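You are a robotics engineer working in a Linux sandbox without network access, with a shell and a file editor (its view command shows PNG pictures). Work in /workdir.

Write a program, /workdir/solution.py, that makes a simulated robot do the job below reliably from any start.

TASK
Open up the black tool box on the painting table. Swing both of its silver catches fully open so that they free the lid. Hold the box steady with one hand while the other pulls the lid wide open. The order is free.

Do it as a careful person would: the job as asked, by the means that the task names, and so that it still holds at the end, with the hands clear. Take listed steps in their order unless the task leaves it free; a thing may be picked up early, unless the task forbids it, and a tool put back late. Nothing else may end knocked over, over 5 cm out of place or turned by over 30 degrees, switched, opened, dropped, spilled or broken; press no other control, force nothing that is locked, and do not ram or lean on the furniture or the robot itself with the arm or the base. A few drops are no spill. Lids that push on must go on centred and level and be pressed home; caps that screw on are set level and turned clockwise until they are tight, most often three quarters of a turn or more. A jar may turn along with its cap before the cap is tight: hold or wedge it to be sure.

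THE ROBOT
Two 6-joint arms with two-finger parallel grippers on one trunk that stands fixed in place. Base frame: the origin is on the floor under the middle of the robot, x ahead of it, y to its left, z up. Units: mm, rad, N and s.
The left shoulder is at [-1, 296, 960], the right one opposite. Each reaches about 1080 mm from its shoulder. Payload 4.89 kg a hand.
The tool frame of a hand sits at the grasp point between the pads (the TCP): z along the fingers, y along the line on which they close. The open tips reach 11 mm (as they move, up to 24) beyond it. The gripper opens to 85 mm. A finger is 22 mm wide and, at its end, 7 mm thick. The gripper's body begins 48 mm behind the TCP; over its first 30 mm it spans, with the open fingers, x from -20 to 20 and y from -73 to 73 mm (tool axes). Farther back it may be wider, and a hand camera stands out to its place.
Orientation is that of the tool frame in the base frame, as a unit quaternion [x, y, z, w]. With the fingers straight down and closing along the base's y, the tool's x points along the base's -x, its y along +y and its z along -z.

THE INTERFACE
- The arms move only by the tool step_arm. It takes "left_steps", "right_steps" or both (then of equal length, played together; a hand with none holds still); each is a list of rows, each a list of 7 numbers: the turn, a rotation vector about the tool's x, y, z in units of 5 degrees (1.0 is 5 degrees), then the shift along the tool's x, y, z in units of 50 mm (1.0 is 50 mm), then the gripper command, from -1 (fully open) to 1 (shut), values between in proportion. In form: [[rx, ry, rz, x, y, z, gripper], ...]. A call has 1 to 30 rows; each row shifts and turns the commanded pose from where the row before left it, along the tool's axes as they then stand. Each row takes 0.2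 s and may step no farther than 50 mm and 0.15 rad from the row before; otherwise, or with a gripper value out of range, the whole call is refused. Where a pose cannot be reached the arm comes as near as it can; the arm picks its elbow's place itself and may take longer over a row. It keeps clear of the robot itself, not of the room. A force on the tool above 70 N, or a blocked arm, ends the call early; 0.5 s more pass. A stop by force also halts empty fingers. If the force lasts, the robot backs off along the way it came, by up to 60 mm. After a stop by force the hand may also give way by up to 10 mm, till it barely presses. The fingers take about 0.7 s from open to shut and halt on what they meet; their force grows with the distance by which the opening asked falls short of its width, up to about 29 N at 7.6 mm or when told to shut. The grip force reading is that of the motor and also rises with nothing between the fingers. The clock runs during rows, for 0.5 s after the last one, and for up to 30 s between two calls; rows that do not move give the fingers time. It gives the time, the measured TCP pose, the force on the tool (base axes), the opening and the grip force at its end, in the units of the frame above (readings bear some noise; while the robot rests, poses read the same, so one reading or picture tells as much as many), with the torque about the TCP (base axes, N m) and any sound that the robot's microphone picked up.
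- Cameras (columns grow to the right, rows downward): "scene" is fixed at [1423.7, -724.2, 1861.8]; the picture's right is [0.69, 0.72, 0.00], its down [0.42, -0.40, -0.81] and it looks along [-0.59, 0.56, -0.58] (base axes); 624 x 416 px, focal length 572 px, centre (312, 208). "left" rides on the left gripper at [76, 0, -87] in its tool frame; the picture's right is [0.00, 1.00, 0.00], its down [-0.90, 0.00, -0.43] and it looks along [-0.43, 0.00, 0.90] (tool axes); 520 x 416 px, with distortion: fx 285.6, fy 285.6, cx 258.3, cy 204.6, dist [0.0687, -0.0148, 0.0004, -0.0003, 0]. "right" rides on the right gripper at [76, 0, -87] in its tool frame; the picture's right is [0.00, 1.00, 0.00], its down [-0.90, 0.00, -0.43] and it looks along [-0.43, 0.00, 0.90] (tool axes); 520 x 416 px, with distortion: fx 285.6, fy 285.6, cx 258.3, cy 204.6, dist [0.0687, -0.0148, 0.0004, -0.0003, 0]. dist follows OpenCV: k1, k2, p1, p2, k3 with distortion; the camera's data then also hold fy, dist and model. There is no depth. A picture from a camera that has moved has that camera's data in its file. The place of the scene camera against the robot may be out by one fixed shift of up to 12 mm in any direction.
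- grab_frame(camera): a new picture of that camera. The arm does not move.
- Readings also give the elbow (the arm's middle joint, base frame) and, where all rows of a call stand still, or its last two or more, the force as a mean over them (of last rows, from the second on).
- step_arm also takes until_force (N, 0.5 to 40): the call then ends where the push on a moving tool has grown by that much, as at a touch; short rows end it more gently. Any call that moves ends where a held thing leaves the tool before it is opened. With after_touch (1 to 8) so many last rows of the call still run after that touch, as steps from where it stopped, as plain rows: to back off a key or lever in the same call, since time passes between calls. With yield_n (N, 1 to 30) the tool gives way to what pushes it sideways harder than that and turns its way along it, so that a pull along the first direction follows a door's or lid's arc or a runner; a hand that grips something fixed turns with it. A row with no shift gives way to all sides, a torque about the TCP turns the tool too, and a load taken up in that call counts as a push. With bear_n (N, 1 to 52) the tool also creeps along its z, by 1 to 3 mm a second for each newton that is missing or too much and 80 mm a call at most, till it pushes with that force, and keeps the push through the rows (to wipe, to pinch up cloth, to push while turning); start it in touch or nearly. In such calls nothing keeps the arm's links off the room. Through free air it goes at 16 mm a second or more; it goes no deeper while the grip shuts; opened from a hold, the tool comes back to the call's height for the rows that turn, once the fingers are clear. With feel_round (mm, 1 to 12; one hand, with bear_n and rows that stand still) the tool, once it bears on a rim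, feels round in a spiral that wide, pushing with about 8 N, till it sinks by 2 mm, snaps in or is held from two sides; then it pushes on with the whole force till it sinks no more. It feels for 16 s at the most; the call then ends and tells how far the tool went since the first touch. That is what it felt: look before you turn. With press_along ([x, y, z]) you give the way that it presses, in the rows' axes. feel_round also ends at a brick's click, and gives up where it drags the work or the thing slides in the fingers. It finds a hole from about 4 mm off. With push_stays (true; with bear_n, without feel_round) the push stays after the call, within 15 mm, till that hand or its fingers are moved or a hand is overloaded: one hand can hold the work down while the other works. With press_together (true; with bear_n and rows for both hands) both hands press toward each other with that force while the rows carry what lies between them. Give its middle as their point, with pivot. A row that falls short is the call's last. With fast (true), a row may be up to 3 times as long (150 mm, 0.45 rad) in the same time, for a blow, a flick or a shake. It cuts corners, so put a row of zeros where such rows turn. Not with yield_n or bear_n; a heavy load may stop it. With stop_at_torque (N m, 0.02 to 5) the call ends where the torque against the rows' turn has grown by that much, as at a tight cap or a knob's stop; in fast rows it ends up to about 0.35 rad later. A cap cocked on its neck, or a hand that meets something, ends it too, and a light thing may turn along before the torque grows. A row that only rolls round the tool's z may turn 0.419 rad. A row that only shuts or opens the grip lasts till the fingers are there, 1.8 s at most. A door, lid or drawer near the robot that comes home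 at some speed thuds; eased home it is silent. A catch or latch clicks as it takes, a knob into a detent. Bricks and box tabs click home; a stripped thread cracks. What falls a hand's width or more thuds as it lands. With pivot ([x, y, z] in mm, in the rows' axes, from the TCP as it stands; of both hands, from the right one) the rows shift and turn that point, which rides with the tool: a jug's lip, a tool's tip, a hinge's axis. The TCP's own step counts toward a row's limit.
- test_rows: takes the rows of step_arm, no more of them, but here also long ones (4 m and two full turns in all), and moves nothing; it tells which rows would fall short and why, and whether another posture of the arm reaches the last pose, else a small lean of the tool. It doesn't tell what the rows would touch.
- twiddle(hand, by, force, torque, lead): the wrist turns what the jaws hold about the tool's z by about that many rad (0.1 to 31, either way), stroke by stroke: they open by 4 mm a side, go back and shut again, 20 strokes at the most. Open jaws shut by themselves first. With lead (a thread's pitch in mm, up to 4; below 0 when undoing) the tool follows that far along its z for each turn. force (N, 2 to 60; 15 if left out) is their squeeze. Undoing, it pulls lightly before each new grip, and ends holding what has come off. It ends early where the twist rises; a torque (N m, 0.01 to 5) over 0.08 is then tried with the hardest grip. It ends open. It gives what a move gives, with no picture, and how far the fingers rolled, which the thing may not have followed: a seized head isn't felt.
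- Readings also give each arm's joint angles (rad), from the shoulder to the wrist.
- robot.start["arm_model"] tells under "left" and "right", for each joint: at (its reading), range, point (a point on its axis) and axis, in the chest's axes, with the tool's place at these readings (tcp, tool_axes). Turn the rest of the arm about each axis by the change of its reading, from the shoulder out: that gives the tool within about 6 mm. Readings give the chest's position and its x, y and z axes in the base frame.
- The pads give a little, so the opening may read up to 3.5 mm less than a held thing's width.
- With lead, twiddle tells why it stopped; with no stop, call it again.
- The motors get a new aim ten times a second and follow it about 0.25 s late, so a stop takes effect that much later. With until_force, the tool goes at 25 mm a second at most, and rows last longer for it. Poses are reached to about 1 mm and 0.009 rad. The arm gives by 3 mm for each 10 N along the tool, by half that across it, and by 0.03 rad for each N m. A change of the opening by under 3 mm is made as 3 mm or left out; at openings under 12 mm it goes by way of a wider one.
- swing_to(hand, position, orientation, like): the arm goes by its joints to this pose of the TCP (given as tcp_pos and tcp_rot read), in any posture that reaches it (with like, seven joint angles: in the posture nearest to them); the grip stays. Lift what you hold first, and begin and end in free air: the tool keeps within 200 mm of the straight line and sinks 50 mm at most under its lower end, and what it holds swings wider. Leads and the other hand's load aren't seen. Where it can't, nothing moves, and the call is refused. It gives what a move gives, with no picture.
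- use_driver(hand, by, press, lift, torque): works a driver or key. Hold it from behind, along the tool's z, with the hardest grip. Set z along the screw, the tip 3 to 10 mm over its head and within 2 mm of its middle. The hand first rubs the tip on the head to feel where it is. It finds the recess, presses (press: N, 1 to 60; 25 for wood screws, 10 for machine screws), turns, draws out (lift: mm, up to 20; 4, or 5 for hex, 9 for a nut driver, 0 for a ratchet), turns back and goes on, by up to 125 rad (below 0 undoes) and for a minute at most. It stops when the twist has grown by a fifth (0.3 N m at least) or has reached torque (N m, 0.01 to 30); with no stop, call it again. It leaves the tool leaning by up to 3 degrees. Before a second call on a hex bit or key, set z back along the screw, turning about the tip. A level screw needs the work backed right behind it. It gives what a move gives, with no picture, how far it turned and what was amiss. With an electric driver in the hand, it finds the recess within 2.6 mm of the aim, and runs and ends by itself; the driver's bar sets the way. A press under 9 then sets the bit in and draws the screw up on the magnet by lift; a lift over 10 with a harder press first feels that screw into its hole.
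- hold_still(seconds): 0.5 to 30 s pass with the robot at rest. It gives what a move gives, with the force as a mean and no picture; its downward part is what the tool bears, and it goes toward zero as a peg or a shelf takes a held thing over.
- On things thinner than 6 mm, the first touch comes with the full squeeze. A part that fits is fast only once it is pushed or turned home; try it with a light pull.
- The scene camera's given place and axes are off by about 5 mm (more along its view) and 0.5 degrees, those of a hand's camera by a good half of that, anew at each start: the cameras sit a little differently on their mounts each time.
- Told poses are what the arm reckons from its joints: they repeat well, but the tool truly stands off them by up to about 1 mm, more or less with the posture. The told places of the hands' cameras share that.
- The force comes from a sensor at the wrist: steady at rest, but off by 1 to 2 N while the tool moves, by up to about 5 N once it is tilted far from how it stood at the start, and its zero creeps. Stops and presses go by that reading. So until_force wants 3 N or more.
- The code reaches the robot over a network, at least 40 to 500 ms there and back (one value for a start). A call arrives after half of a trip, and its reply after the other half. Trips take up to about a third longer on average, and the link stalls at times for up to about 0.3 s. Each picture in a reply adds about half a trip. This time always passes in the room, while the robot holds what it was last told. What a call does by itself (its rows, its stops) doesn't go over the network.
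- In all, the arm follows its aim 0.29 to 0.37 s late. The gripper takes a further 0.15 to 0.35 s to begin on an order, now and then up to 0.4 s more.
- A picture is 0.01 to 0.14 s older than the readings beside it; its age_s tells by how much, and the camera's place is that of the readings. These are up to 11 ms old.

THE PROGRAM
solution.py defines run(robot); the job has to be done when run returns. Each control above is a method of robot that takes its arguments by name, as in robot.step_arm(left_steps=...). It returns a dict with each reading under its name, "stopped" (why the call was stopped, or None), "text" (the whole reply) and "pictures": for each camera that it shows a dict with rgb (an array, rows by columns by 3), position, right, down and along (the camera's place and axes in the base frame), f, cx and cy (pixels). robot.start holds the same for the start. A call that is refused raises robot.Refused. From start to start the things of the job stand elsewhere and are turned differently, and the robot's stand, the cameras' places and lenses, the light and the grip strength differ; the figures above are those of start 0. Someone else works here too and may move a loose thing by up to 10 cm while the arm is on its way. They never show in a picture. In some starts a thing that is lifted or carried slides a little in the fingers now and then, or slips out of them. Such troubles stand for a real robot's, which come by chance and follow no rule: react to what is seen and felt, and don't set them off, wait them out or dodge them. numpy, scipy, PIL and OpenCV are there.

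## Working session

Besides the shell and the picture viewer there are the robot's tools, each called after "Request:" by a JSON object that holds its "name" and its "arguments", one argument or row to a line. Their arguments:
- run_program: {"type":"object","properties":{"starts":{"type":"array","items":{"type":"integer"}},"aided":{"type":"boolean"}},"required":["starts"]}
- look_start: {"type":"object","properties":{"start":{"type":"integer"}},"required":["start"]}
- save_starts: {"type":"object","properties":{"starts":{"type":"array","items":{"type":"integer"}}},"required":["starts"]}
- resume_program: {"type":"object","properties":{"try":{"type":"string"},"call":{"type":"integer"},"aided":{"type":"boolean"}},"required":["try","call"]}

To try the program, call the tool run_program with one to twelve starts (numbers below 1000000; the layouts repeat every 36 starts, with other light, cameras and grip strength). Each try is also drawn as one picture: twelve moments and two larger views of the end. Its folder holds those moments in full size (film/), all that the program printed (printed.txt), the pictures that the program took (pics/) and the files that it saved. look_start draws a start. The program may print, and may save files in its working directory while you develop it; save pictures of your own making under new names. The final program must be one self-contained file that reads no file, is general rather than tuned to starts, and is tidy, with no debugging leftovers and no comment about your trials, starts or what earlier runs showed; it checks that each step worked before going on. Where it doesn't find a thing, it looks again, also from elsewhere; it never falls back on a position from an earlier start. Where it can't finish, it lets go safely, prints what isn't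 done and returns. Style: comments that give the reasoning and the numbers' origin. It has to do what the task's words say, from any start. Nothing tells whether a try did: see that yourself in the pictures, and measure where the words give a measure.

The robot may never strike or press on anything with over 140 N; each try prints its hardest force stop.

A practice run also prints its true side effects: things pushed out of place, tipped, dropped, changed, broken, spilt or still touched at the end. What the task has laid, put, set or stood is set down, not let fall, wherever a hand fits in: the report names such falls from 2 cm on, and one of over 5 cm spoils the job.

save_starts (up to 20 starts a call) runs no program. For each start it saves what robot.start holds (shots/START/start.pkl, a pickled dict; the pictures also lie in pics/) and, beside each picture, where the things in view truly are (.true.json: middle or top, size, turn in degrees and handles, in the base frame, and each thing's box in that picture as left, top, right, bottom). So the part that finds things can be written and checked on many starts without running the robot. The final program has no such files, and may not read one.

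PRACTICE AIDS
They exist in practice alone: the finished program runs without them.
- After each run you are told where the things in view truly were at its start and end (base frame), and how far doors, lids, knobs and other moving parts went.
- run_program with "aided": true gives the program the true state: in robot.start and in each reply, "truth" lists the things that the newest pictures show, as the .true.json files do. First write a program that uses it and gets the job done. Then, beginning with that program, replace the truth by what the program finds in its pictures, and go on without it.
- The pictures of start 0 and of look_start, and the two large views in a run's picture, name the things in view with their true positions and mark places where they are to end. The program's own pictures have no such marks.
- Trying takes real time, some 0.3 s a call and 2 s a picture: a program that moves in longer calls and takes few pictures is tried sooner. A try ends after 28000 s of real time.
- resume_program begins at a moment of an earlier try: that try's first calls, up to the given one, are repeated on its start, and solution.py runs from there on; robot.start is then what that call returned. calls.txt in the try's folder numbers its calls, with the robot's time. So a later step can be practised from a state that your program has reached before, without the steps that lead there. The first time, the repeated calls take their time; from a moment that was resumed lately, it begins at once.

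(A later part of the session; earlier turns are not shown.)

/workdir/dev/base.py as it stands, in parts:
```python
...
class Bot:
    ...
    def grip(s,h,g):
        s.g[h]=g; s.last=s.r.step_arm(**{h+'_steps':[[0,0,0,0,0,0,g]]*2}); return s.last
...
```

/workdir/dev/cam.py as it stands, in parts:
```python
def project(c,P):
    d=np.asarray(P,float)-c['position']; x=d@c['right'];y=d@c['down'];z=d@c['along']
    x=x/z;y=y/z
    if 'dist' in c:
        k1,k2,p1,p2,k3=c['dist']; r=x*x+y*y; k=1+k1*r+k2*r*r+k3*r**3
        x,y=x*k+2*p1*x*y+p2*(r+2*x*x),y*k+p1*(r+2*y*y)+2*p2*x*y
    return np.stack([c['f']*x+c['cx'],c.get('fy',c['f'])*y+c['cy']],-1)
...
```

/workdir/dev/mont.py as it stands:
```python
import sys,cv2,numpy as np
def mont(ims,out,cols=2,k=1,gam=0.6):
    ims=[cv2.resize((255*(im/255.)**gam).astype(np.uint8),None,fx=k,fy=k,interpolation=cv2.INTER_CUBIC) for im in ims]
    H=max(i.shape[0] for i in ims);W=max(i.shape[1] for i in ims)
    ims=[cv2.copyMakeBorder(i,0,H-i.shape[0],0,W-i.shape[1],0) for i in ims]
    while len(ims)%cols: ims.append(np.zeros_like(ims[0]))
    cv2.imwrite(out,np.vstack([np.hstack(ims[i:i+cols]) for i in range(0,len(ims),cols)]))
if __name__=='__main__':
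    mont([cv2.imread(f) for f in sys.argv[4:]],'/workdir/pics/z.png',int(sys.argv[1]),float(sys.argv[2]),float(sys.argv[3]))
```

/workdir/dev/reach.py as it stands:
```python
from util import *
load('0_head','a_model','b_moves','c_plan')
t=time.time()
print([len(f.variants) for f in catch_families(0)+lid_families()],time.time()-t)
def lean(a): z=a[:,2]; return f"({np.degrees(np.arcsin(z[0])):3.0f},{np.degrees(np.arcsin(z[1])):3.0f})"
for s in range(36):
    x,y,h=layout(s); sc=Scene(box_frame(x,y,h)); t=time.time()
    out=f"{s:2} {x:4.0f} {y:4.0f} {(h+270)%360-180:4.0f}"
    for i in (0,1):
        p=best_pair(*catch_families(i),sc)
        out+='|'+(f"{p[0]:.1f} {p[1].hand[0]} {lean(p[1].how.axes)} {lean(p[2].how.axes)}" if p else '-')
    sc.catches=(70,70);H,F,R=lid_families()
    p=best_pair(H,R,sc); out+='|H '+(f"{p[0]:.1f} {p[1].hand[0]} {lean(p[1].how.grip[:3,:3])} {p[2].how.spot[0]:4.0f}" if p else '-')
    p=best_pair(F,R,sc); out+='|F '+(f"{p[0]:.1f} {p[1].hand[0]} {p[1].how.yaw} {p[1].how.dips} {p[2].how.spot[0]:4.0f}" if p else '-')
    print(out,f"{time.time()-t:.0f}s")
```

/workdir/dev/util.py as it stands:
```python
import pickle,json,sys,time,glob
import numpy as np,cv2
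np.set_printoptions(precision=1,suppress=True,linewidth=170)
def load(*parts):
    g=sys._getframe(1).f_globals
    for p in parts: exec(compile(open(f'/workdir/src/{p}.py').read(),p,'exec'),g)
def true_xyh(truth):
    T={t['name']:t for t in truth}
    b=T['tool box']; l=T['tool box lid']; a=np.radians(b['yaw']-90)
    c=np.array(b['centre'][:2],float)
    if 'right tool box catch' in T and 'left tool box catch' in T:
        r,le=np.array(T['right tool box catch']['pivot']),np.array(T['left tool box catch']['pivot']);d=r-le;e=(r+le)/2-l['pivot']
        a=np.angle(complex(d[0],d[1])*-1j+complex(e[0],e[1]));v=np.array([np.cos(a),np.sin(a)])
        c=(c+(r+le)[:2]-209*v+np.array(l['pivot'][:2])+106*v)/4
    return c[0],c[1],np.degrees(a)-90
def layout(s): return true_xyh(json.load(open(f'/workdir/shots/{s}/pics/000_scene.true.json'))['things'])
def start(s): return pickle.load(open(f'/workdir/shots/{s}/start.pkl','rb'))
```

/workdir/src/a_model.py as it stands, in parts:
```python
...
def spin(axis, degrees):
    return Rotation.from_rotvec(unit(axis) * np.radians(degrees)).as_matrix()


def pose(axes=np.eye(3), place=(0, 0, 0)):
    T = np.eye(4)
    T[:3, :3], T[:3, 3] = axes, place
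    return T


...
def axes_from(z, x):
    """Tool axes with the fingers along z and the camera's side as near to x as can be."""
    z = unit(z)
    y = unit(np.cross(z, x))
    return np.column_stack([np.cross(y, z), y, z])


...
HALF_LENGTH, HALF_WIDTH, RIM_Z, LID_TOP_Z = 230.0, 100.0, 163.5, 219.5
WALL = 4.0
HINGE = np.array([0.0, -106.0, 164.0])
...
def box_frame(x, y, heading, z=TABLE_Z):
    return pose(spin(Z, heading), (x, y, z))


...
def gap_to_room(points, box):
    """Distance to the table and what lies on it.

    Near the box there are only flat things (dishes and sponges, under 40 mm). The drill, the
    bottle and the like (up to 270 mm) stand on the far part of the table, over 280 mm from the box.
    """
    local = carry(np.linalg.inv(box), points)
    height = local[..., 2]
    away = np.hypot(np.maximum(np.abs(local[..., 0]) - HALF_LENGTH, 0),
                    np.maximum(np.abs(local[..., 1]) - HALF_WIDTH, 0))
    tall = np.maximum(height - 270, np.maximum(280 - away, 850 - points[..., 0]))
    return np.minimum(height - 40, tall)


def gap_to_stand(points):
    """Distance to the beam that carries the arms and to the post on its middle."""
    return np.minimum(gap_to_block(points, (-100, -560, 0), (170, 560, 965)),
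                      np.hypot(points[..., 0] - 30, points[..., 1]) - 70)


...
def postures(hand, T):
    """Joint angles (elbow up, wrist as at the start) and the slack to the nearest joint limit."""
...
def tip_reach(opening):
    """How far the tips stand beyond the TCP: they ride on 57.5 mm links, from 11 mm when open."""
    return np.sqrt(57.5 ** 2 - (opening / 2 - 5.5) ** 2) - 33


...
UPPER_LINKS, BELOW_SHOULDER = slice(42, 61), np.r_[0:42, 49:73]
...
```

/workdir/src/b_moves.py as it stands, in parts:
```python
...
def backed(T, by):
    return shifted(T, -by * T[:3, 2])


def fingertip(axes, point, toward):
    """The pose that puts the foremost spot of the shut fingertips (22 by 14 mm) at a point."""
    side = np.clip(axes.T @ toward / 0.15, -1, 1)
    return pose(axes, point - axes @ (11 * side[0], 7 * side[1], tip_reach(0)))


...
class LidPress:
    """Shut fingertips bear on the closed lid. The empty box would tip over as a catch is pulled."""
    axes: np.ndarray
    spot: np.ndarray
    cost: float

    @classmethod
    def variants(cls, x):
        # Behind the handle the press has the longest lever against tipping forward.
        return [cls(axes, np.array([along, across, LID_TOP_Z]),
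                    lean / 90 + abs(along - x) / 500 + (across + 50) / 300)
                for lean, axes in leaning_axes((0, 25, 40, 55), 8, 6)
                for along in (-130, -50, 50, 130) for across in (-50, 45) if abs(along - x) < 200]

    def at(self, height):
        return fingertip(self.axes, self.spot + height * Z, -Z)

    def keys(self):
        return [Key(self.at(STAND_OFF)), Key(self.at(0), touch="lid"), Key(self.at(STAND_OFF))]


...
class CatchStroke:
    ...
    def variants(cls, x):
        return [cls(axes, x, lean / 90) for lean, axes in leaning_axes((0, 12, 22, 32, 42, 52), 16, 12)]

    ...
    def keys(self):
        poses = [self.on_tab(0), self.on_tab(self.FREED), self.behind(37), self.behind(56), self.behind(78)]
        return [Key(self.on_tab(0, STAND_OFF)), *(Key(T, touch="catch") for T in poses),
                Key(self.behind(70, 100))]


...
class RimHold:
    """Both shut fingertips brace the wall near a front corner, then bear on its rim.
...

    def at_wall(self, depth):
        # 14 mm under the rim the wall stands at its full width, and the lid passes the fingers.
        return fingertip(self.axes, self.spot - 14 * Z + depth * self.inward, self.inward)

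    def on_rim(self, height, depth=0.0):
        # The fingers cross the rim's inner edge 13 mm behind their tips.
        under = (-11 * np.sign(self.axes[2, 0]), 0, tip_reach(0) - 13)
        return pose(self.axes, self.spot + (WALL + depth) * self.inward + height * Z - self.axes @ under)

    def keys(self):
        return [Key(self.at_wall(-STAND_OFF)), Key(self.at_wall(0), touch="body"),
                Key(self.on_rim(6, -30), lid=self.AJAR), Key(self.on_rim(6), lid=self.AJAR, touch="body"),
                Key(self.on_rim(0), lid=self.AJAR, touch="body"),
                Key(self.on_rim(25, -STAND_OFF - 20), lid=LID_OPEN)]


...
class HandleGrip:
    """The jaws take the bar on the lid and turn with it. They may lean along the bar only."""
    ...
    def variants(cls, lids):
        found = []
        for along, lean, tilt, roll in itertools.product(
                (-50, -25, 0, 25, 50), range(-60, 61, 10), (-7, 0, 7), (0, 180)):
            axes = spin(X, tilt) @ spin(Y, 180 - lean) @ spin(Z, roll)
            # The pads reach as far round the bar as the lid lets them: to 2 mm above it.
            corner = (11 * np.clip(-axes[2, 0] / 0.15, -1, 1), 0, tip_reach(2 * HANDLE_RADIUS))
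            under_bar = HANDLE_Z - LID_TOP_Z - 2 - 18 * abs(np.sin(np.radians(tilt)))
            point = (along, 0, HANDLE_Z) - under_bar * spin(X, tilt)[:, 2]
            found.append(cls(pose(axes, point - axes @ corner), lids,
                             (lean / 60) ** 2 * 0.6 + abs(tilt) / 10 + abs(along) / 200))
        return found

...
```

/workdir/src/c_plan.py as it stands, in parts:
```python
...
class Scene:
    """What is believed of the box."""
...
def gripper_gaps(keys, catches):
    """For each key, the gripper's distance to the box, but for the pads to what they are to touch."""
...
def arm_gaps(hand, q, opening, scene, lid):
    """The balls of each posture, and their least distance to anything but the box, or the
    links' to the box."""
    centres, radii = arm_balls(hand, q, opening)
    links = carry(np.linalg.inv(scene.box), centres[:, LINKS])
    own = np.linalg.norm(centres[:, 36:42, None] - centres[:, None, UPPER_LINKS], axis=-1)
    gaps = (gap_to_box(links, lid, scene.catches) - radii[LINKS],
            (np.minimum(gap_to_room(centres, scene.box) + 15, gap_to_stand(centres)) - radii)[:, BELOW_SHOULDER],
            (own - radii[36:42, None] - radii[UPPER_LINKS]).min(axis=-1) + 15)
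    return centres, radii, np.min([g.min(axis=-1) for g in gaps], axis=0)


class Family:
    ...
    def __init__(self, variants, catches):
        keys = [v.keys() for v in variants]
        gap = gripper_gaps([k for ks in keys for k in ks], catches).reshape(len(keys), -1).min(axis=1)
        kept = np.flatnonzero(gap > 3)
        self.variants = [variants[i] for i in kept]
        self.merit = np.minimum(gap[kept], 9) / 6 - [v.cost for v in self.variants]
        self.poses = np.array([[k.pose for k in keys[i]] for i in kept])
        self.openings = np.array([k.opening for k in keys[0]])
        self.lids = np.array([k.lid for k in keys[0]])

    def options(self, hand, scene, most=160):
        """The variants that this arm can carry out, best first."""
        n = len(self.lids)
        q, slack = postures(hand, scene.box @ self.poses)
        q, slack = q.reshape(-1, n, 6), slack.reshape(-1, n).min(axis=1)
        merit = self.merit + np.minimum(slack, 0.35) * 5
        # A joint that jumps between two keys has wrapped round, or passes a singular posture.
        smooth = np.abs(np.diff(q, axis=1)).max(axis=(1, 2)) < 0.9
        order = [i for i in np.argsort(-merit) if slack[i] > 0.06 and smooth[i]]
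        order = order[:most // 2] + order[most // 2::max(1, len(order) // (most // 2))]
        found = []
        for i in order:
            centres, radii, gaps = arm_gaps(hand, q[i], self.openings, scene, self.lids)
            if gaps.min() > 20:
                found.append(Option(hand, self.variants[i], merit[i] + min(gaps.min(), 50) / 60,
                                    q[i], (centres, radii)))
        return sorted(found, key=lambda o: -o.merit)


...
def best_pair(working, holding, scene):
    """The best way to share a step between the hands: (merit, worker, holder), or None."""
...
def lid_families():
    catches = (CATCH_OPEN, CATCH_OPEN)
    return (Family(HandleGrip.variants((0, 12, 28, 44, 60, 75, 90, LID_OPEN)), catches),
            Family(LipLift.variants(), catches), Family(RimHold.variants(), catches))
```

```bash
cd /workdir; cat > dev/t.py <<'E'
from util import *
load('0_head','a_model','b_moves','c_plan')
np.set_printoptions(precision=2)
x,y,h=layout(5);sc=Scene(box_frame(x,y,h),0,(70,70))
for v in RimHold.variants():
    if v.spot[0]==-230 and v.axes[2,0]>0 and abs(v.axes[2,2])<.5:
        ks=v.keys();q,sl=postures('right',sc.box@np.array([k.pose for k in ks]))
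        if sl.min()>0: print(v.axes[:,2],gripper_gaps(ks,(70,70)).min().round(),sl.min().round(2),q[1],arm_gaps('right',q,0,sc,[k.lid for k in ks])[2].round())
print()
for v in HandleGrip.variants((0,15,30,45,60,75,90,105)):
    if abs(v.grip[0,3])<15 and abs(v.grip[1,2])<.01:
        ks=v.keys();q,sl=postures('left',sc.box@np.array([k.pose for k in ks]))
        print(v.grip[:3,2],v.grip[:3,0],gripper_gaps(ks,(70,70)).min().round(),sl.round(1),np.abs(np.diff(q,axis=0)).max().round(1),q[-2])
E
python3 dev/t.py | head -50
```

```text
[ 0.96  0.26 -0.14] 12.0 0.02 [ 1.14  1.39  0.36  2.94  2.76 -2.78] [-87. -60. -68. -53. -53. -92.]
[ 0.93  0.25 -0.28] 10.0 0.1 [ 1.13  1.22  0.59  2.69  2.69 -2.51] [-98. -69. -75. -60. -59. -99.]
[ 0.87  0.23 -0.44] 4.0 0.24 [ 1.12  1.11  0.65  2.4   2.56 -2.3 ] [-95. -69. -72. -58. -57. -92.]
[ 0.83  0.48 -0.28] 4.0 0.13 [ 1.1   1.08  0.9   3.11  2.43 -2.8 ] [-89. -61. -66. -51. -51. -87.]
[ 0.78  0.45 -0.44] -1.0 0.28 [ 1.08  0.99  0.93  2.83  2.35 -2.64] [-80. -58. -60. -47. -47. -75.]
[ 0.64  0.64 -0.44] -9.0 0.07 [ 1.02  0.9   1.14  3.08  2.08 -2.86] [-57. -36. -39. -27. -27. -53.]

[-0.87  0.   -0.5 ] [-0.5   0.    0.87] 6.0 [-0.2 -0.2 -0.2 -0.2 -0.2 -0.2 -0.2 -0.2 -0.2 -0.2] 0.3 [ 0.49  1.33  0.   -0.38  1.92  1.85]
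[-0.87  0.   -0.5 ] [ 0.5   0.   -0.87] -27.0 [-0.2 -0.2 -0.2 -0.2 -0.2 -0.2 -0.2 -0.2 -0.2 -0.2] 6.0 [ 0.49  1.33  0.   -0.38  1.92 -1.29]
[-0.77  0.   -0.64] [-0.64  0.    0.77] 11.0 [-0.2 -0.2 -0.2 -0.2 -0.2 -0.2 -0.2 -0.2 -0.2 -0.2] 0.3 [ 0.53  1.34  0.   -0.42  2.05  1.86]
[-0.77  0.   -0.64] [ 0.64  0.   -0.77] -2.0 [-0.2 -0.2 -0.2 -0.2 -0.2 -0.2 -0.2 -0.2 -0.2 -0.2] 6.0 [ 0.53  1.34  0.   -0.42  2.05 -1.28]
[-0.77  0.   -0.64] [-0.64  0.    0.77] 11.0 [-0.2 -0.2 -0.2 -0.2 -0.2 -0.2 -0.2 -0.2 -0.2 -0.2] 0.3 [ 0.53  1.34  0.   -0.42  2.05  1.86]
[-0.77  0.   -0.64] [ 0.64  0.   -0.77] -2.0 [-0.2 -0.2 -0.2 -0.2 -0.2 -0.2 -0.2 -0.2 -0.2 -0.2] 6.0 [ 0.53  1.34  0.   -0.42  2.05 -1.28]
[-0.64  0.   -0.77] [-0.77  0.    0.64] 15.0 [-0.2 -0.2 -0.2 -0.2 -0.2 -0.2 -0.2 -0.2 -0.2 -0.2] 0.3 [ 0.57  1.35  0.   -0.47  2.18  1.88]
[-0.64  0.   -0.77] [ 0.77  0.   -0.64] 15.0 [-0.2 -0.2 -0.2 -0.2 -0.2 -0.2 -0.2 -0.2 -0.2 -0.2] 6.1 [ 0.57  1.35  0.   -0.47  2.18 -1.26]
[-0.5   0.   -0.87] [-0.87  0.    0.5 ] 19.0 [-0.2 -0.2 -0.2 -0.2 -0.2 -0.2 -0.2 -0.2 -0.2 -0.2] 0.4 [ 0.61  1.35  0.   -0.53  2.31  1.92]
[-0.5   0.   -0.87] [ 0.87  0.   -0.5 ] 19.0 [-0.2 -0.2 -0.2 -0.2 -0.2 -0.2 -0.2 -0.2 -0.2 -0.2] 6.1 [ 0.61  1.35  0.   -0.53  2.31 -1.22]
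[-0.34  0.   -0.94] [-0.94  0.    0.34] 22.0 [-0.2  0.1 -0.1 -0.2 -0.2 -0.2 -0.2 -0.2 -0.2 -0.2] 0.4 [ 0.64  1.36  0.   -0.6   2.45  1.97]
[-0.34  0.   -0.94] [ 0.94  0.   -0.34] 22.0 [-0.2  0.  -0.2 -0.2 -0.2 -0.2 -0.2 -0.2 -0.2 -0.2] 6.1 [ 0.64  1.36  0.   -0.6   2.45 -1.17]
[-0.17  0.   -0.98] [-0.98  0.    0.17] 24.0 [ 0.2  0.5  0.5  0.4  0.3  0.1 -0.2 -0.2 -0.2 -0.2] 0.5 [ 0.66  1.36  0.   -0.71  2.58  2.05]
[-0.17  0.   -0.98] [ 0.98  0.   -0.17] 24.0 [ 0.1  0.1 -0.1 -0.1  0.1  0.1 -0.2 -0.2 -0.2 -0.2] 6.1 [ 0.66  1.36  0.   -0.71  2.58 -1.09]
[ 0.  0. -1.] [-1.  0. -0.] 25.0 [ 0.6  0.7  0.7  0.7  0.5  0.3  0.1 -0.2 -0.2 -0.2] 1.0 [ 0.68  1.36  0.   -0.88  2.71  2.2 ]
[ 0.  0. -1.] [1. 0. 0.] 25.0 [ 0.1  0.1 -0.  -0.2 -0.   0.2  0.1 -0.2 -0.2 -0.2] 6.1 [ 0.68  1.36  0.   -0.88  2.71 -0.94]
[ 0.17  0.   -0.98] [-0.98  0.   -0.17] 24.0 [ 0.8  0.9  0.9  0.8  0.5  0.2 -0.  -0.1 -0.2 -0.2] 1.5 [ 0.69  1.39  0.   -1.17  2.83  2.49]
[ 0.17  0.   -0.98] [0.98 0.   0.17] 24.0 [ 0.1  0.1  0.  -0.1 -0.2 -0.1 -0.  -0.1 -0.2 -0.2] 6.1 [ 0.69  1.39  0.   -1.17  2.83 -0.65]
[ 0.34  0.   -0.94] [-0.94  0.   -0.34] 22.0 [ 1.   1.1  1.1  0.8  0.5  0.2 -0.  -0.3 -0.2 -0.2] 4.6 [0.7  1.44 0.   4.59 2.9  3.04]
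[ 0.34  0.   -0.94] [0.94 0.   0.34] 22.0 [ 0.1  0.1  0.1  0.   0.  -0.  -0.  -0.3 -0.2 -0.2] 1.7 [ 0.7   1.44  0.    4.59  2.9  -0.1 ]
[ 0.5   0.   -0.87] [-0.87  0.   -0.5 ] 19.0 [ 1.1  1.1  1.1  0.8  0.6  0.3  0.  -0.1 -0.  -0.1] 1.0 [ 0.7   1.14  0.76  4.39  2.86 -2.6 ]
[ 0.5   0.   -0.87] [0.87 0.   0.5 ] 19.0 [ 0.1  0.1  0.1  0.1  0.2  0.3  0.  -0.1 -0.  -0.1] 1.0 [0.7  1.14 0.76 4.39 2.86 0.54]
[ 0.64  0.   -0.77] [-0.77  0.   -0.64] 15.0 [1.1 1.  1.  0.9 0.6 0.4 0.2 0.1 0.1 0. ] 0.6 [ 0.69  0.97  1.18  4.23  2.73 -2.22]
[ 0.64  0.   -0.77] [0.77 0.   0.64] 15.0 [0.1 0.1 0.1 0.2 0.3 0.4 0.2 0.1 0.1 0. ] 0.6 [0.69 0.97 1.18 4.23 2.73 0.92]
[ 0.77  0.   -0.64] [-0.64  0.   -0.77] -2.0 [1.  0.9 0.9 0.9 0.8 0.6 0.4 0.3 0.3 0.2] 0.5 [ 0.66  0.84  1.44  4.15  2.55 -2.03]
[ 0.77  0.   -0.64] [0.64 0.   0.77] 11.0 [0.  0.  0.2 0.3 0.4 0.6 0.4 0.3 0.3 0.2] 0.5 [0.66 0.84 1.44 4.15 2.55 1.11]
[ 0.77  0.   -0.64] [-0.64  0.   -0.77] -2.0 [1.  0.9 1.  1.  0.8 0.6 0.4 0.3 0.3 0.2] 0.4 [ 0.65  0.88  1.36  4.1   2.54 -2.02]
[ 0.77  0.   -0.64] [0.64 0.   0.77] 11.0 [0.  0.  0.2 0.3 0.4 0.6 0.4 0.3 0.3 0.2] 0.4 [0.65 0.88 1.36 4.1  2.54 1.12]
[ 0.87  0.   -0.5 ] [-0.5   0.   -0.87] -27.0 [0.9 0.8 0.9 0.9 0.9 0.7 0.6 0.5 0.5 0.4] 0.4 [ 0.6   0.77  1.56  4.08  2.33 -1.92]
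[ 0.87  0.   -0.5 ] [0.5  0.   0.87] 6.0 [-0.  -0.   0.2  0.3  0.5  0.7  0.6  0.5  0.5  0.4] 0.4 [0.6  0.77 1.56 4.08 2.33 1.22]
```

```bash
cd /workdir; cat > dev/t.py <<'E'
from util import *
from cam import *
from mont import mont
ims=[]
for s in (0,1,2,12,14,20):
    c=start(s)['pictures']['scene']; im=c['rgb'][...,::-1].copy()
    im=cv2.resize(im,None,fx=2,fy=2,interpolation=cv2.INTER_CUBIC)
    def line(a,b,col):
        p=(project(c,np.array([a,b]))*2).astype(int); cv2.line(im,tuple(p[0]),tuple(p[1]),col,1)
    line((0,0,960),(0,0,1700),(0,0,255)); line((60,0,960),(60,0,1700),(0,255,0))
    for x in (-50,0,150): line((x,-540,960),(x,540,960),(255,255,0))
    ims.append(im[:640,:800])
mont(ims[:4],'pics/z.png',2,1,0.7)
E
python3 dev/t.py
```

```text
Traceback (most recent call last):
  File "/workdir/dev/t.py", line 10, in <module>
    line((0,0,960),(0,0,1700),(0,0,255)); line((60,0,960),(60,0,1700),(0,255,0))
    ~~~~^^^^^^^^^^^^^^^^^^^^^^^^^^^^^^^^
  File "/workdir/dev/t.py", line 9, in line
    p=(project(c,np.array([a,b]))*2).astype(int); cv2.line(im,tuple(p[0]),tuple(p[1]),col,1)
       ~~~~~~~^^^^^^^^^^^^^^^^^^^
  File "/workdir/dev/cam.py", line 2, in project
    d=np.asarray(P,float)-c['position']; x=d@c['right'];y=d@c['down'];z=d@c['along']
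      ^^
NameError: name 'np' is not defined
```

View /workdir/pics/z.png

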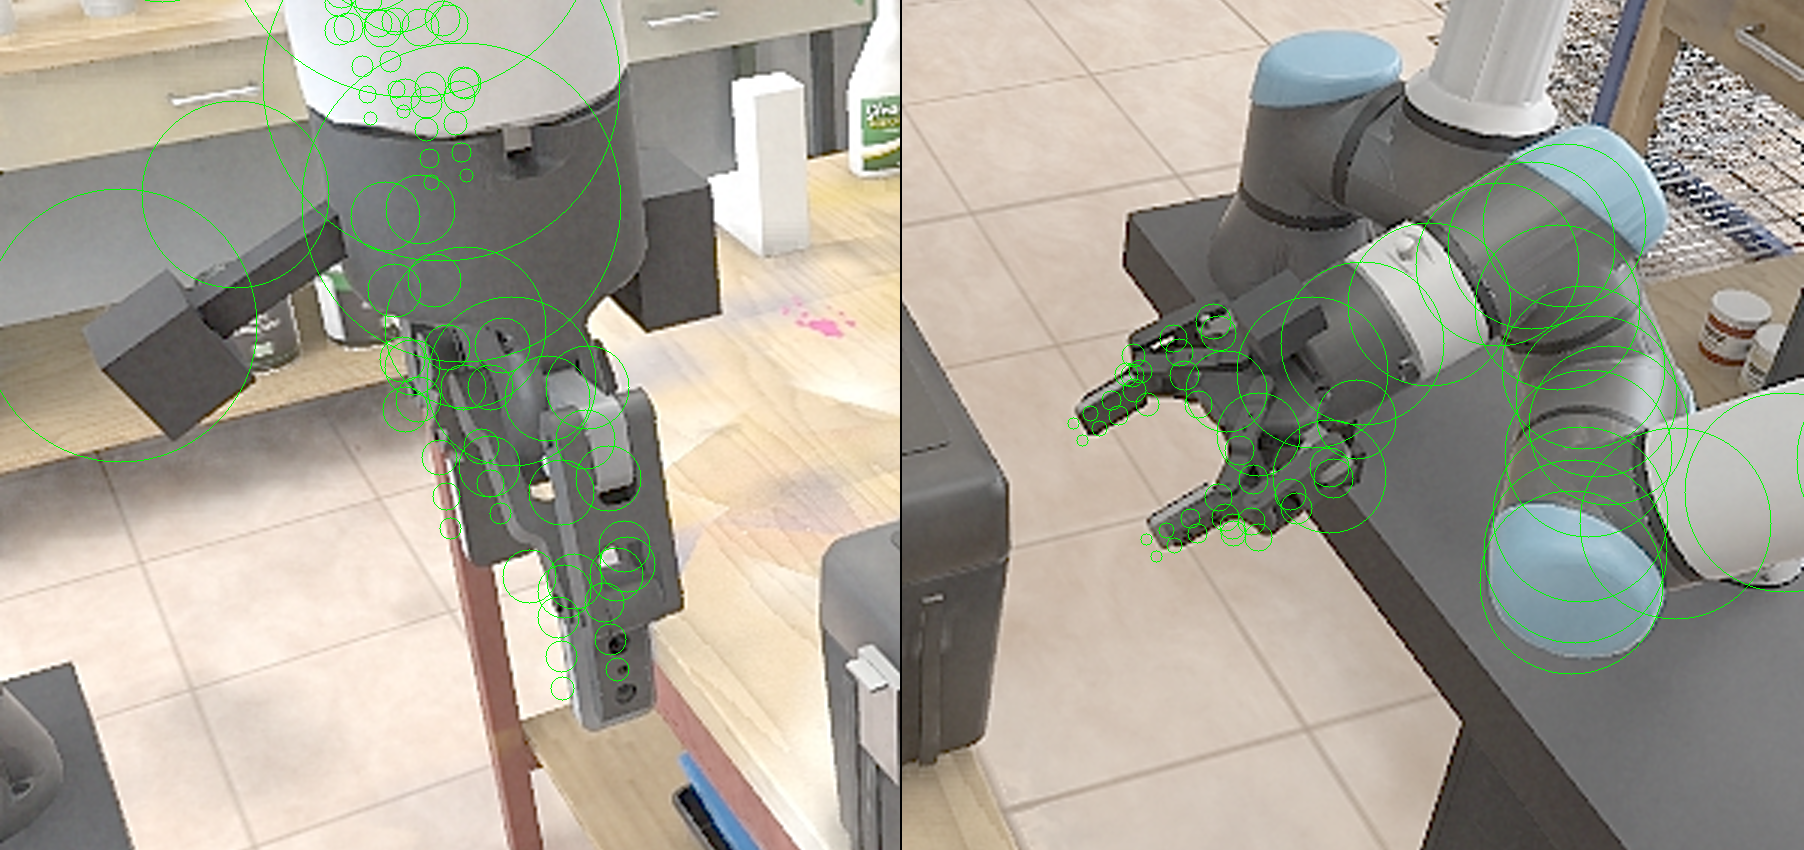

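```bash
cd /workdir; sed -i '1i import numpy as np, cv2' dev/cam.py; python3 dev/t.py && python3 -c "
import cv2;i=cv2.imread('/workdir/pics/z.png');cv2.imwrite('/workdir/pics/z.png',cv2.resize(i,None,fx=.7,fy=.7,interpolation=cv2.INTER_AREA))"
```

```text
(no output)
```

View /workdir/pics/z.png

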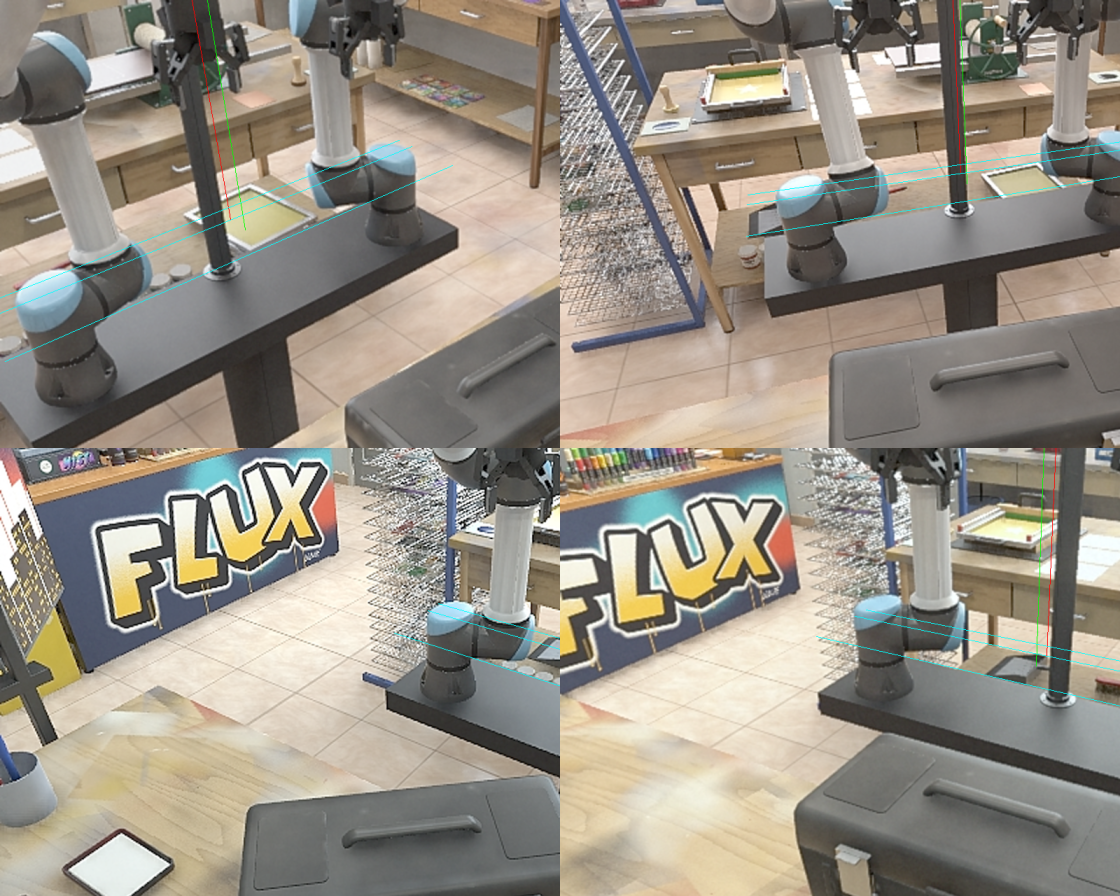

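```bash
cd /workdir; cat > dev/t.py <<'E'
from util import *
from cam import *
from scipy.optimize import least_squares
obs=[(0,(158.6,193.6)),(1,(285,149)),(12,(355,178.6))]
cs={s:start(s)['pictures']['scene'] for s,_ in obs}
r=least_squares(lambda p:np.concatenate([project(cs[s],p)-uv for s,uv in obs]),[0,0,800]);print(r.x,r.fun)
def onz(c,uv,z):
    d=np.array(c['along'])+np.array(c['right'])*(uv[0]-c['cx'])/c['f']+np.array(c['down'])*(uv[1]-c['cy'])/c['f'];return c['position']+d*(z-c['position'][2])/d[2]
print(onz(cs[0],(458/1.4,230/1.4),r.x[2]-3),onz(cs[1],((770-560)/1.4,297/1.4),r.x[2]-3))
E
python3 dev/t.py
```

```text
[-77.8  -1.3 802.4] [ 0.4 -4.3 -2.5  1.6 -0.6  2.9]
[191.3 521.8 799.4] [ 173.4 -527.5  799.4]
```

```bash
cd /workdir; python3 - <<'E'
import re
s=open('src/a_model.py').read()
a=s.index("def gap_to_stand"); b=s.index("# ---",a)
s=s[:a]+s[b:]
s=s.replace("    return np.minimum(height - 40, tall)\n","    post = np.hypot(points[..., 0] + 65, points[..., 1]) - 35\n    return np.minimum(height - 25, np.minimum(tall + 15, post))\n")
s=s.replace("Distance to the table and what lies on it.","Distance to the table, what lies on it, and the post between the arms.")
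open('src/a_model.py','w').write(s)
s=open('src/c_plan.py').read()
s=s.replace("(np.minimum(gap_to_room(centres, scene.box) + 15, gap_to_stand(centres)) - radii)[:, BELOW_SHOULDER]","(gap_to_room(centres, scene.box) - radii)[:, BELOW_SHOULDER]")
s=s.replace("""        self.openings = np.array([k.opening for k in keys[0]])
        self.lids = np.array([k.lid for k in keys[0]])""","""        self.openings = np.array([k.opening for k in keys[0]])
        self.lids = np.array([[k.lid for k in keys[i]] for i in kept])""").replace("n = len(self.lids)","n = len(self.openings)").replace("scene, self.lids)","scene, self.lids[i])")
open('src/c_plan.py','w').write(s)
s=open('src/b_moves.py').read()
a=s.index("    cost: float\n    AJAR"); b=s.index("    def at_wall")
s=s[:a]+'''    ajar: float
    cost: float

    @classmethod
    def variants(cls):
        spots = [((s * HALF_LENGTH, y), -s * X) for s in (1, -1) for y in (72, 35, -5)]
        spots += [((s * 195, HALF_WIDTH), -Y) for s in (1, -1)]
        found = []
        for (place, inward), yaw, dip, roll, gap in itertools.product(
                spots, range(-56, 57, 14), (8, 16, 26, 36), (0, 90, 180, 270), (44, 60)):
            z = spin(Z, yaw) @ inward * np.cos(np.radians(dip)) - Z * np.sin(np.radians(dip))
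            ajar = np.degrees(np.arctan2(gap, place[1] - HINGE[1]))
            found.append(cls(axes_from(z, Z) @ spin(Z, roll), np.array([*place, RIM_Z]), inward, ajar,
                             abs(yaw) / 100 + abs(dip - 16) / 50 + 0.4 * bool(roll) + ajar / 12))
        return found

'''+s[b:]
s=s.replace("self.AJAR","self.ajar")
s=s.replace("under = (-11 * np.sign(self.axes[2, 0]), 0, tip_reach(0) - 13)\n        return pose(self.axes, self.spot + (WALL + depth) * self.inward + height * Z - self.axes @ under)",
"T = fingertip(self.axes, self.spot + (WALL + depth) * self.inward + height * Z, -Z)\n        return backed(T, -13)")
s=s.replace("range(-60, 61, 10), (-7, 0, 7)","range(-60, 61, 5), (-7, 0, 7)")
open('src/b_moves.py','w').write(s)
s=open('dev/reach.py').read()
s=s.replace("{p[2].how.spot[0]:4.0f}","{p[2].how.spot[:2].astype(int)} {p[2].how.ajar:.0f}")
open('dev/reach.py','w').write(s)
E
python3 dev/reach.py
```

```text
[321, 805, 648, 864, 1130] 2.900160312652588
 0  851  -37   -3|-|-|H 2.2 r (-55, -4) [-230   72] 19|F - 1s
 1  850 -175   -5|-|-|H 2.2 r (-55, -4) [-230   35] 23|F - 0s
 2  796  -21   43|7.7 l ( 12,  0) ( 17, 17)|-|H 3.7 r ( 55, -4) [-230   72] 14|F - 0s
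 3  856  190 -152|7.2 r ( -0,-42) (-27,-27)|7.5 r ( -0,-32) (-25,  0)|H -|F 4.9 l -20 (16, 0, 15) [-195  100] 12 4s
 4  764  -32   91|7.9 l ( 20, -8) (  0,  0)|7.5 l ( 29,-12) (  0,  0)|H 3.8 r ( 45, -5) [-230   72] 14|F 4.1 l 20 (16, -15, 15) [-230   72] 14 1s
 5  746  232   71|7.8 l (  0,  0) ( 17, 17)|7.2 l ( 22,  0) ( 27, 27)|H -|F - 0s
 6  758 -122   10|5.5 l ( 42,  0) (  0,  0)|-|H 2.9 l ( 45, -5) [230  -5] 24|F - 0s
 7  883   -6  147|7.5 l (-22,-22) ( 25,  0)|7.1 l ( 20, -8) ( 27,-27)|H -|F 4.6 r 30 (16, 0, 15) [195 100] 12 1s
 8  784 -132  144|7.9 l (-20, -8) (  0,  0)|7.5 l ( 20, -8) ( 25,  0)|H -|F 3.7 r 40 (16, 0, 15) [195 100] 12 1s
 9  854  264 -136|7.3 r (-28,-28) (-17,-17)|7.8 r ( -0,-32) (  0,  0)|H -|F 4.1 l -30 (16, 0, 28) [-195  100] 12 2s
10  731   18 -142|7.6 r (  0,  0) (-25,  0)|7.9 r ( 20, -8) (  0,  0)|H -|F 5.8 r 0 (8, -15, 15) [195 100] 12 4s
11  836   80  -73|-|7.9 r (-20, -8) (  0,  0)|H 4.9 l (-45, -5) [195 100] 16|F 1.7 r -40 (16, 0, 15) [230  72] 19 2s
12  717  236    2|6.7 l ( 11,  5) (-17, 17)|5.5 l ( 42,  0) (-17, 17)|H 4.8 r (-55, -4) [-230   35] 17|F - 0s
13  817   18   35|7.6 l ( 22,  0) (-17, 17)|-|H -|F - 0s
14  789   67    4|-|-|H 3.3 r (-55, -4) [-230   35] 23|F - 0s
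15  788  -32   91|7.9 l ( 20, -8) (  0,  0)|7.4 l ( 29,-12) ( 17, 17)|H 3.8 r ( 45, -5) [-230   72] 14|F 4.1 l 30 (16, 0, 15) [-230   72] 14 1s
16  774   47  136|7.9 l (-20, -8) (  0,  0)|7.5 l (  0,  0) ( 40,  0)|H -|F 5.5 l 0 (8, -15, 15) [-230   72] 14 1s
17  785  -76   77|7.9 l ( 20, -8) (  0,  0)|7.3 l ( 38,-15) (  0,  0)|H 4.7 r ( 45, -5) [-195  100] 16|F 2.9 l 30 (16, 0, 15) [-230   35] 17 1s
18  777 -113  -50|6.6 r (-47,-18) (  0, 25)|7.8 r (  0,  0) ( 17, 17)|H -|F - 0s
19  889  166  -24|-|-|H -|F - 0s
20  752  -54   21|7.5 l ( 38,-15) (  0,  0)|-|H -|F - 0s
21  768  103 -144|7.5 r (-12,  0) (-25,  0)|7.9 r ( 20, -8) (  0,  0)|H -|F 4.5 r 0 (8, -8, 15) [195 100] 12 4s
22  768  274  115|7.8 l (  0,  0) ( 17, 17)|7.1 l ( 12,  0) ( 40,  0)|H -|F 3.8 l 30 (16, 0, 15) [-230   72] 14 1s
23  665 -236 -180|7.6 l (-38,-15) (  0,  0)|7.8 l (-29,-12) (  0,  0)|H -|F 5.4 l -30 (8, 0, 15) [-230   72] 14 1s
24  848  -42 -133|7.2 r (-20, -8) (-25,  0)|7.8 r (  0,  0) (-17, 17)|H -|F 5.4 r -10 (8, -15, 15) [230  72] 14 2s
25  775  338 -100|6.7 r (-34,-34) (-17,-17)|7.8 r (-29,-12) (  0,  0)|H -|F - 4s
26  844  -78  -82|7.1 r (-38,-15) (-27, 27)|7.8 r (  0,  0) (-17, 17)|H 4.7 l (-45, -5) [195 100] 12|F 1.7 r -40 (16, 0, 15) [230  35] 17 1s
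27  843   97  -86|7.1 r (-47,-18) (-17, 17)|7.9 r (-20, -8) (  0,  0)|H 3.9 l (-45, -5) [195 100] 16|F 3.8 r -30 (16, 0, 15) [230  72] 14 5s
28  827 -168 -174|7.2 l (-34,-34) ( 17,-17)|7.4 l (-12,  0) ( 17,-17)|H -|F 5.6 r 0 (8, -8, 15) [195 100] 12 1s
29  804  -66  170|7.5 l ( -0,-32) ( 25,  0)|7.4 l (  0,  0) ( 17,-17)|H -|F 5.3 r 0 (8, -8, 15) [195 100] 12 1s
30  792  -82  -65|7.2 r (-38,-15) (-17, 17)|7.8 r (  0,  0) ( 17, 17)|H 5.1 l (-55, -4) [195 100] 12|F - 0s
31  854 -167   37|7.3 l ( 47,-18) (  0,  0)|-|H 4.5 r ( 55, -4) [-230   72] 14|F - 0s
32  815  158  -61|-|7.8 r (-12,  0) (  0,  0)|H 4.3 l (-50, -4) [230  72] 14|F - 1s
33  806 -326  173|6.8 r (  0,  0) (-35,-35)|7.4 l (-38,-15) ( 17,-17)|H -|F 5.7 r 10 (8, -8, 15) [195 100] 12 1s
34  754  203  -77|7.4 r (-47,-18) (  0,  0)|7.9 r (-20, -8) (  0,  0)|H 5.6 l ( 15,  0) [230  72] 14|F 3.8 r -30 (16, 0, 15) [230  72] 14 10s
35  747  191  136|7.8 l (  0,  0) ( 17, 17)|7.4 l (  0,  0) ( 25,  0)|H -|F 5.5 l 10 (16, -15, 15) [-230   72] 14 1s
```

```bash
cd /workdir; cat > dev/t.py <<'E'
from util import *
load('0_head','a_model','b_moves','c_plan')
H,F,R=lid_families()
for s in [5,13,18,19,20,25]:
    x,y,h=layout(s)
    print(f"{s:2} {x:4.0f} {y:4.0f} {(h+270)%360-180:4.0f}")
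    for dx,dy,dh in ((0,0,0),(-35,0,0),(-25,25,0),(-25,-25,0),(0,35,0),(0,-35,0),(0,0,12),(0,0,-12)):
        sc=Scene(box_frame(x+dx,y+dy,h+dh),0,(70,70));out=f"   {dx} {dy} {dh}"
        for n,f in (('H',H),('F',F),('R',R)): out+=f" {n} "+str([len(f.options(k,sc)) for k in HANDS])
        for f in (H,F): p=best_pair(f,R,sc); out+=' -> '+(f"{p[0]:.1f} {p[1].hand}" if p else '-')
        print(out)
E
python3 dev/t.py
```

```text
 5  746  232   71
   0 0 0 H [0, 0] F [0, 0] R [126, 58] -> - -> -
   -35 0 0 H [0, 0] F [6, 0] R [129, 12] -> - -> -
   -25 25 0 H [0, 0] F [0, 0] R [139, 23] -> - -> -
   -25 -25 0 H [0, 4] F [0, 0] R [118, 45] -> 4.3 right -> -
   0 35 0 H [0, 0] F [0, 0] R [140, 38] -> - -> -
   0 -35 0 H [0, 2] F [0, 0] R [122, 71] -> 4.1 right -> -
   0 0 12 H [0, 6] F [6, 0] R [129, 80] -> 4.6 right -> -
   0 0 -12 H [0, 0] F [0, 0] R [125, 7] -> - -> -
13  817   18   35
   0 0 0 H [5, 0] F [0, 0] R [113, 1] -> - -> -
   -35 0 0 H [3, 0] F [0, 0] R [112, 1] -> - -> -
   -25 25 0 H [2, 0] F [0, 0] R [114, 1] -> - -> -
   -25 -25 0 H [6, 0] F [0, 0] R [113, 1] -> - -> -
   0 35 0 H [4, 0] F [0, 0] R [113, 1] -> - -> -
   0 -35 0 H [3, 0] F [0, 0] R [116, 1] -> - -> -
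   0 0 12 H [4, 0] F [0, 0] R [102, 15] -> - -> -
   0 0 -12 H [14, 0] F [0, 0] R [100, 0] -> - -> -
18  777 -113  -50
   0 0 0 H [0, 3] F [0, 0] R [5, 129] -> - -> -
   -35 0 0 H [0, 0] F [0, 0] R [3, 99] -> - -> -
   -25 25 0 H [0, 0] F [0, 0] R [11, 109] -> - -> -
   -25 -25 0 H [0, 5] F [0, 0] R [1, 107] -> - -> -
   0 35 0 H [0, 0] F [0, 0] R [12, 106] -> - -> -
   0 -35 0 H [0, 3] F [0, 0] R [3, 130] -> - -> -
   0 0 12 H [0, 6] F [0, 0] R [1, 127] -> - -> -
   0 0 -12 H [6, 0] F [0, 0] R [47, 110] -> 4.5 left -> -
19  889  166  -24
   0 0 0 H [0, 6] F [0, 0] R [1, 84] -> - -> -
   -35 0 0 H [0, 12] F [0, 0] R [1, 89] -> - -> -
   -25 25 0 H [0, 9] F [0, 0] R [3, 91] -> - -> -
   -25 -25 0 H [0, 13] F [0, 0] R [1, 88] -> - -> -
   0 35 0 H [0, 3] F [0, 0] R [3, 84] -> - -> -
   0 -35 0 H [0, 10] F [0, 0] R [1, 89] -> - -> -
   0 0 12 H [0, 1] F [0, 0] R [0, 44] -> - -> -
   0 0 -12 H [8, 3] F [0, 0] R [33, 103] -> 3.9 left -> -
20  752  -54   21
   0 0 0 H [11, 0] F [0, 0] R [105, 0] -> - -> -
   -35 0 0 H [8, 0] F [0, 0] R [121, 2] -> 0.9 left -> -
   -25 25 0 H [11, 0] F [0, 0] R [115, 0] -> - -> -
   -25 -25 0 H [10, 0] F [0, 0] R [110, 0] -> - -> -
   0 35 0 H [11, 0] F [0, 0] R [111, 0] -> - -> -
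   0 -35 0 H [8, 0] F [0, 0] R [111, 0] -> - -> -
   0 0 12 H [2, 7] F [0, 0] R [115, 3] -> 3.7 right -> -
   0 0 -12 H [16, 10] F [0, 0] R [71, 14] -> 3.1 right -> -
25  775  338 -100
   0 0 0 H [0, 0] F [0, 0] R [100, 101] -> - -> -
   -35 0 0 H [18, 0] F [0, 0] R [83, 93] -> 5.2 left -> -
   -25 25 0 H [6, 0] F [0, 0] R [76, 92] -> 4.9 left -> -
   -25 -25 0 H [6, 0] F [0, 0] R [94, 102] -> 5.0 left -> -
   0 35 0 H [0, 0] F [0, 0] R [89, 116] -> - -> -
   0 -35 0 H [2, 0] F [0, 0] R [97, 105] -> 4.9 left -> -
   0 0 12 H [14, 0] F [0, 0] R [114, 113] -> 5.3 left -> -
   0 0 -12 H [0, 0] F [0, 0] R [97, 98] -> - -> -
```

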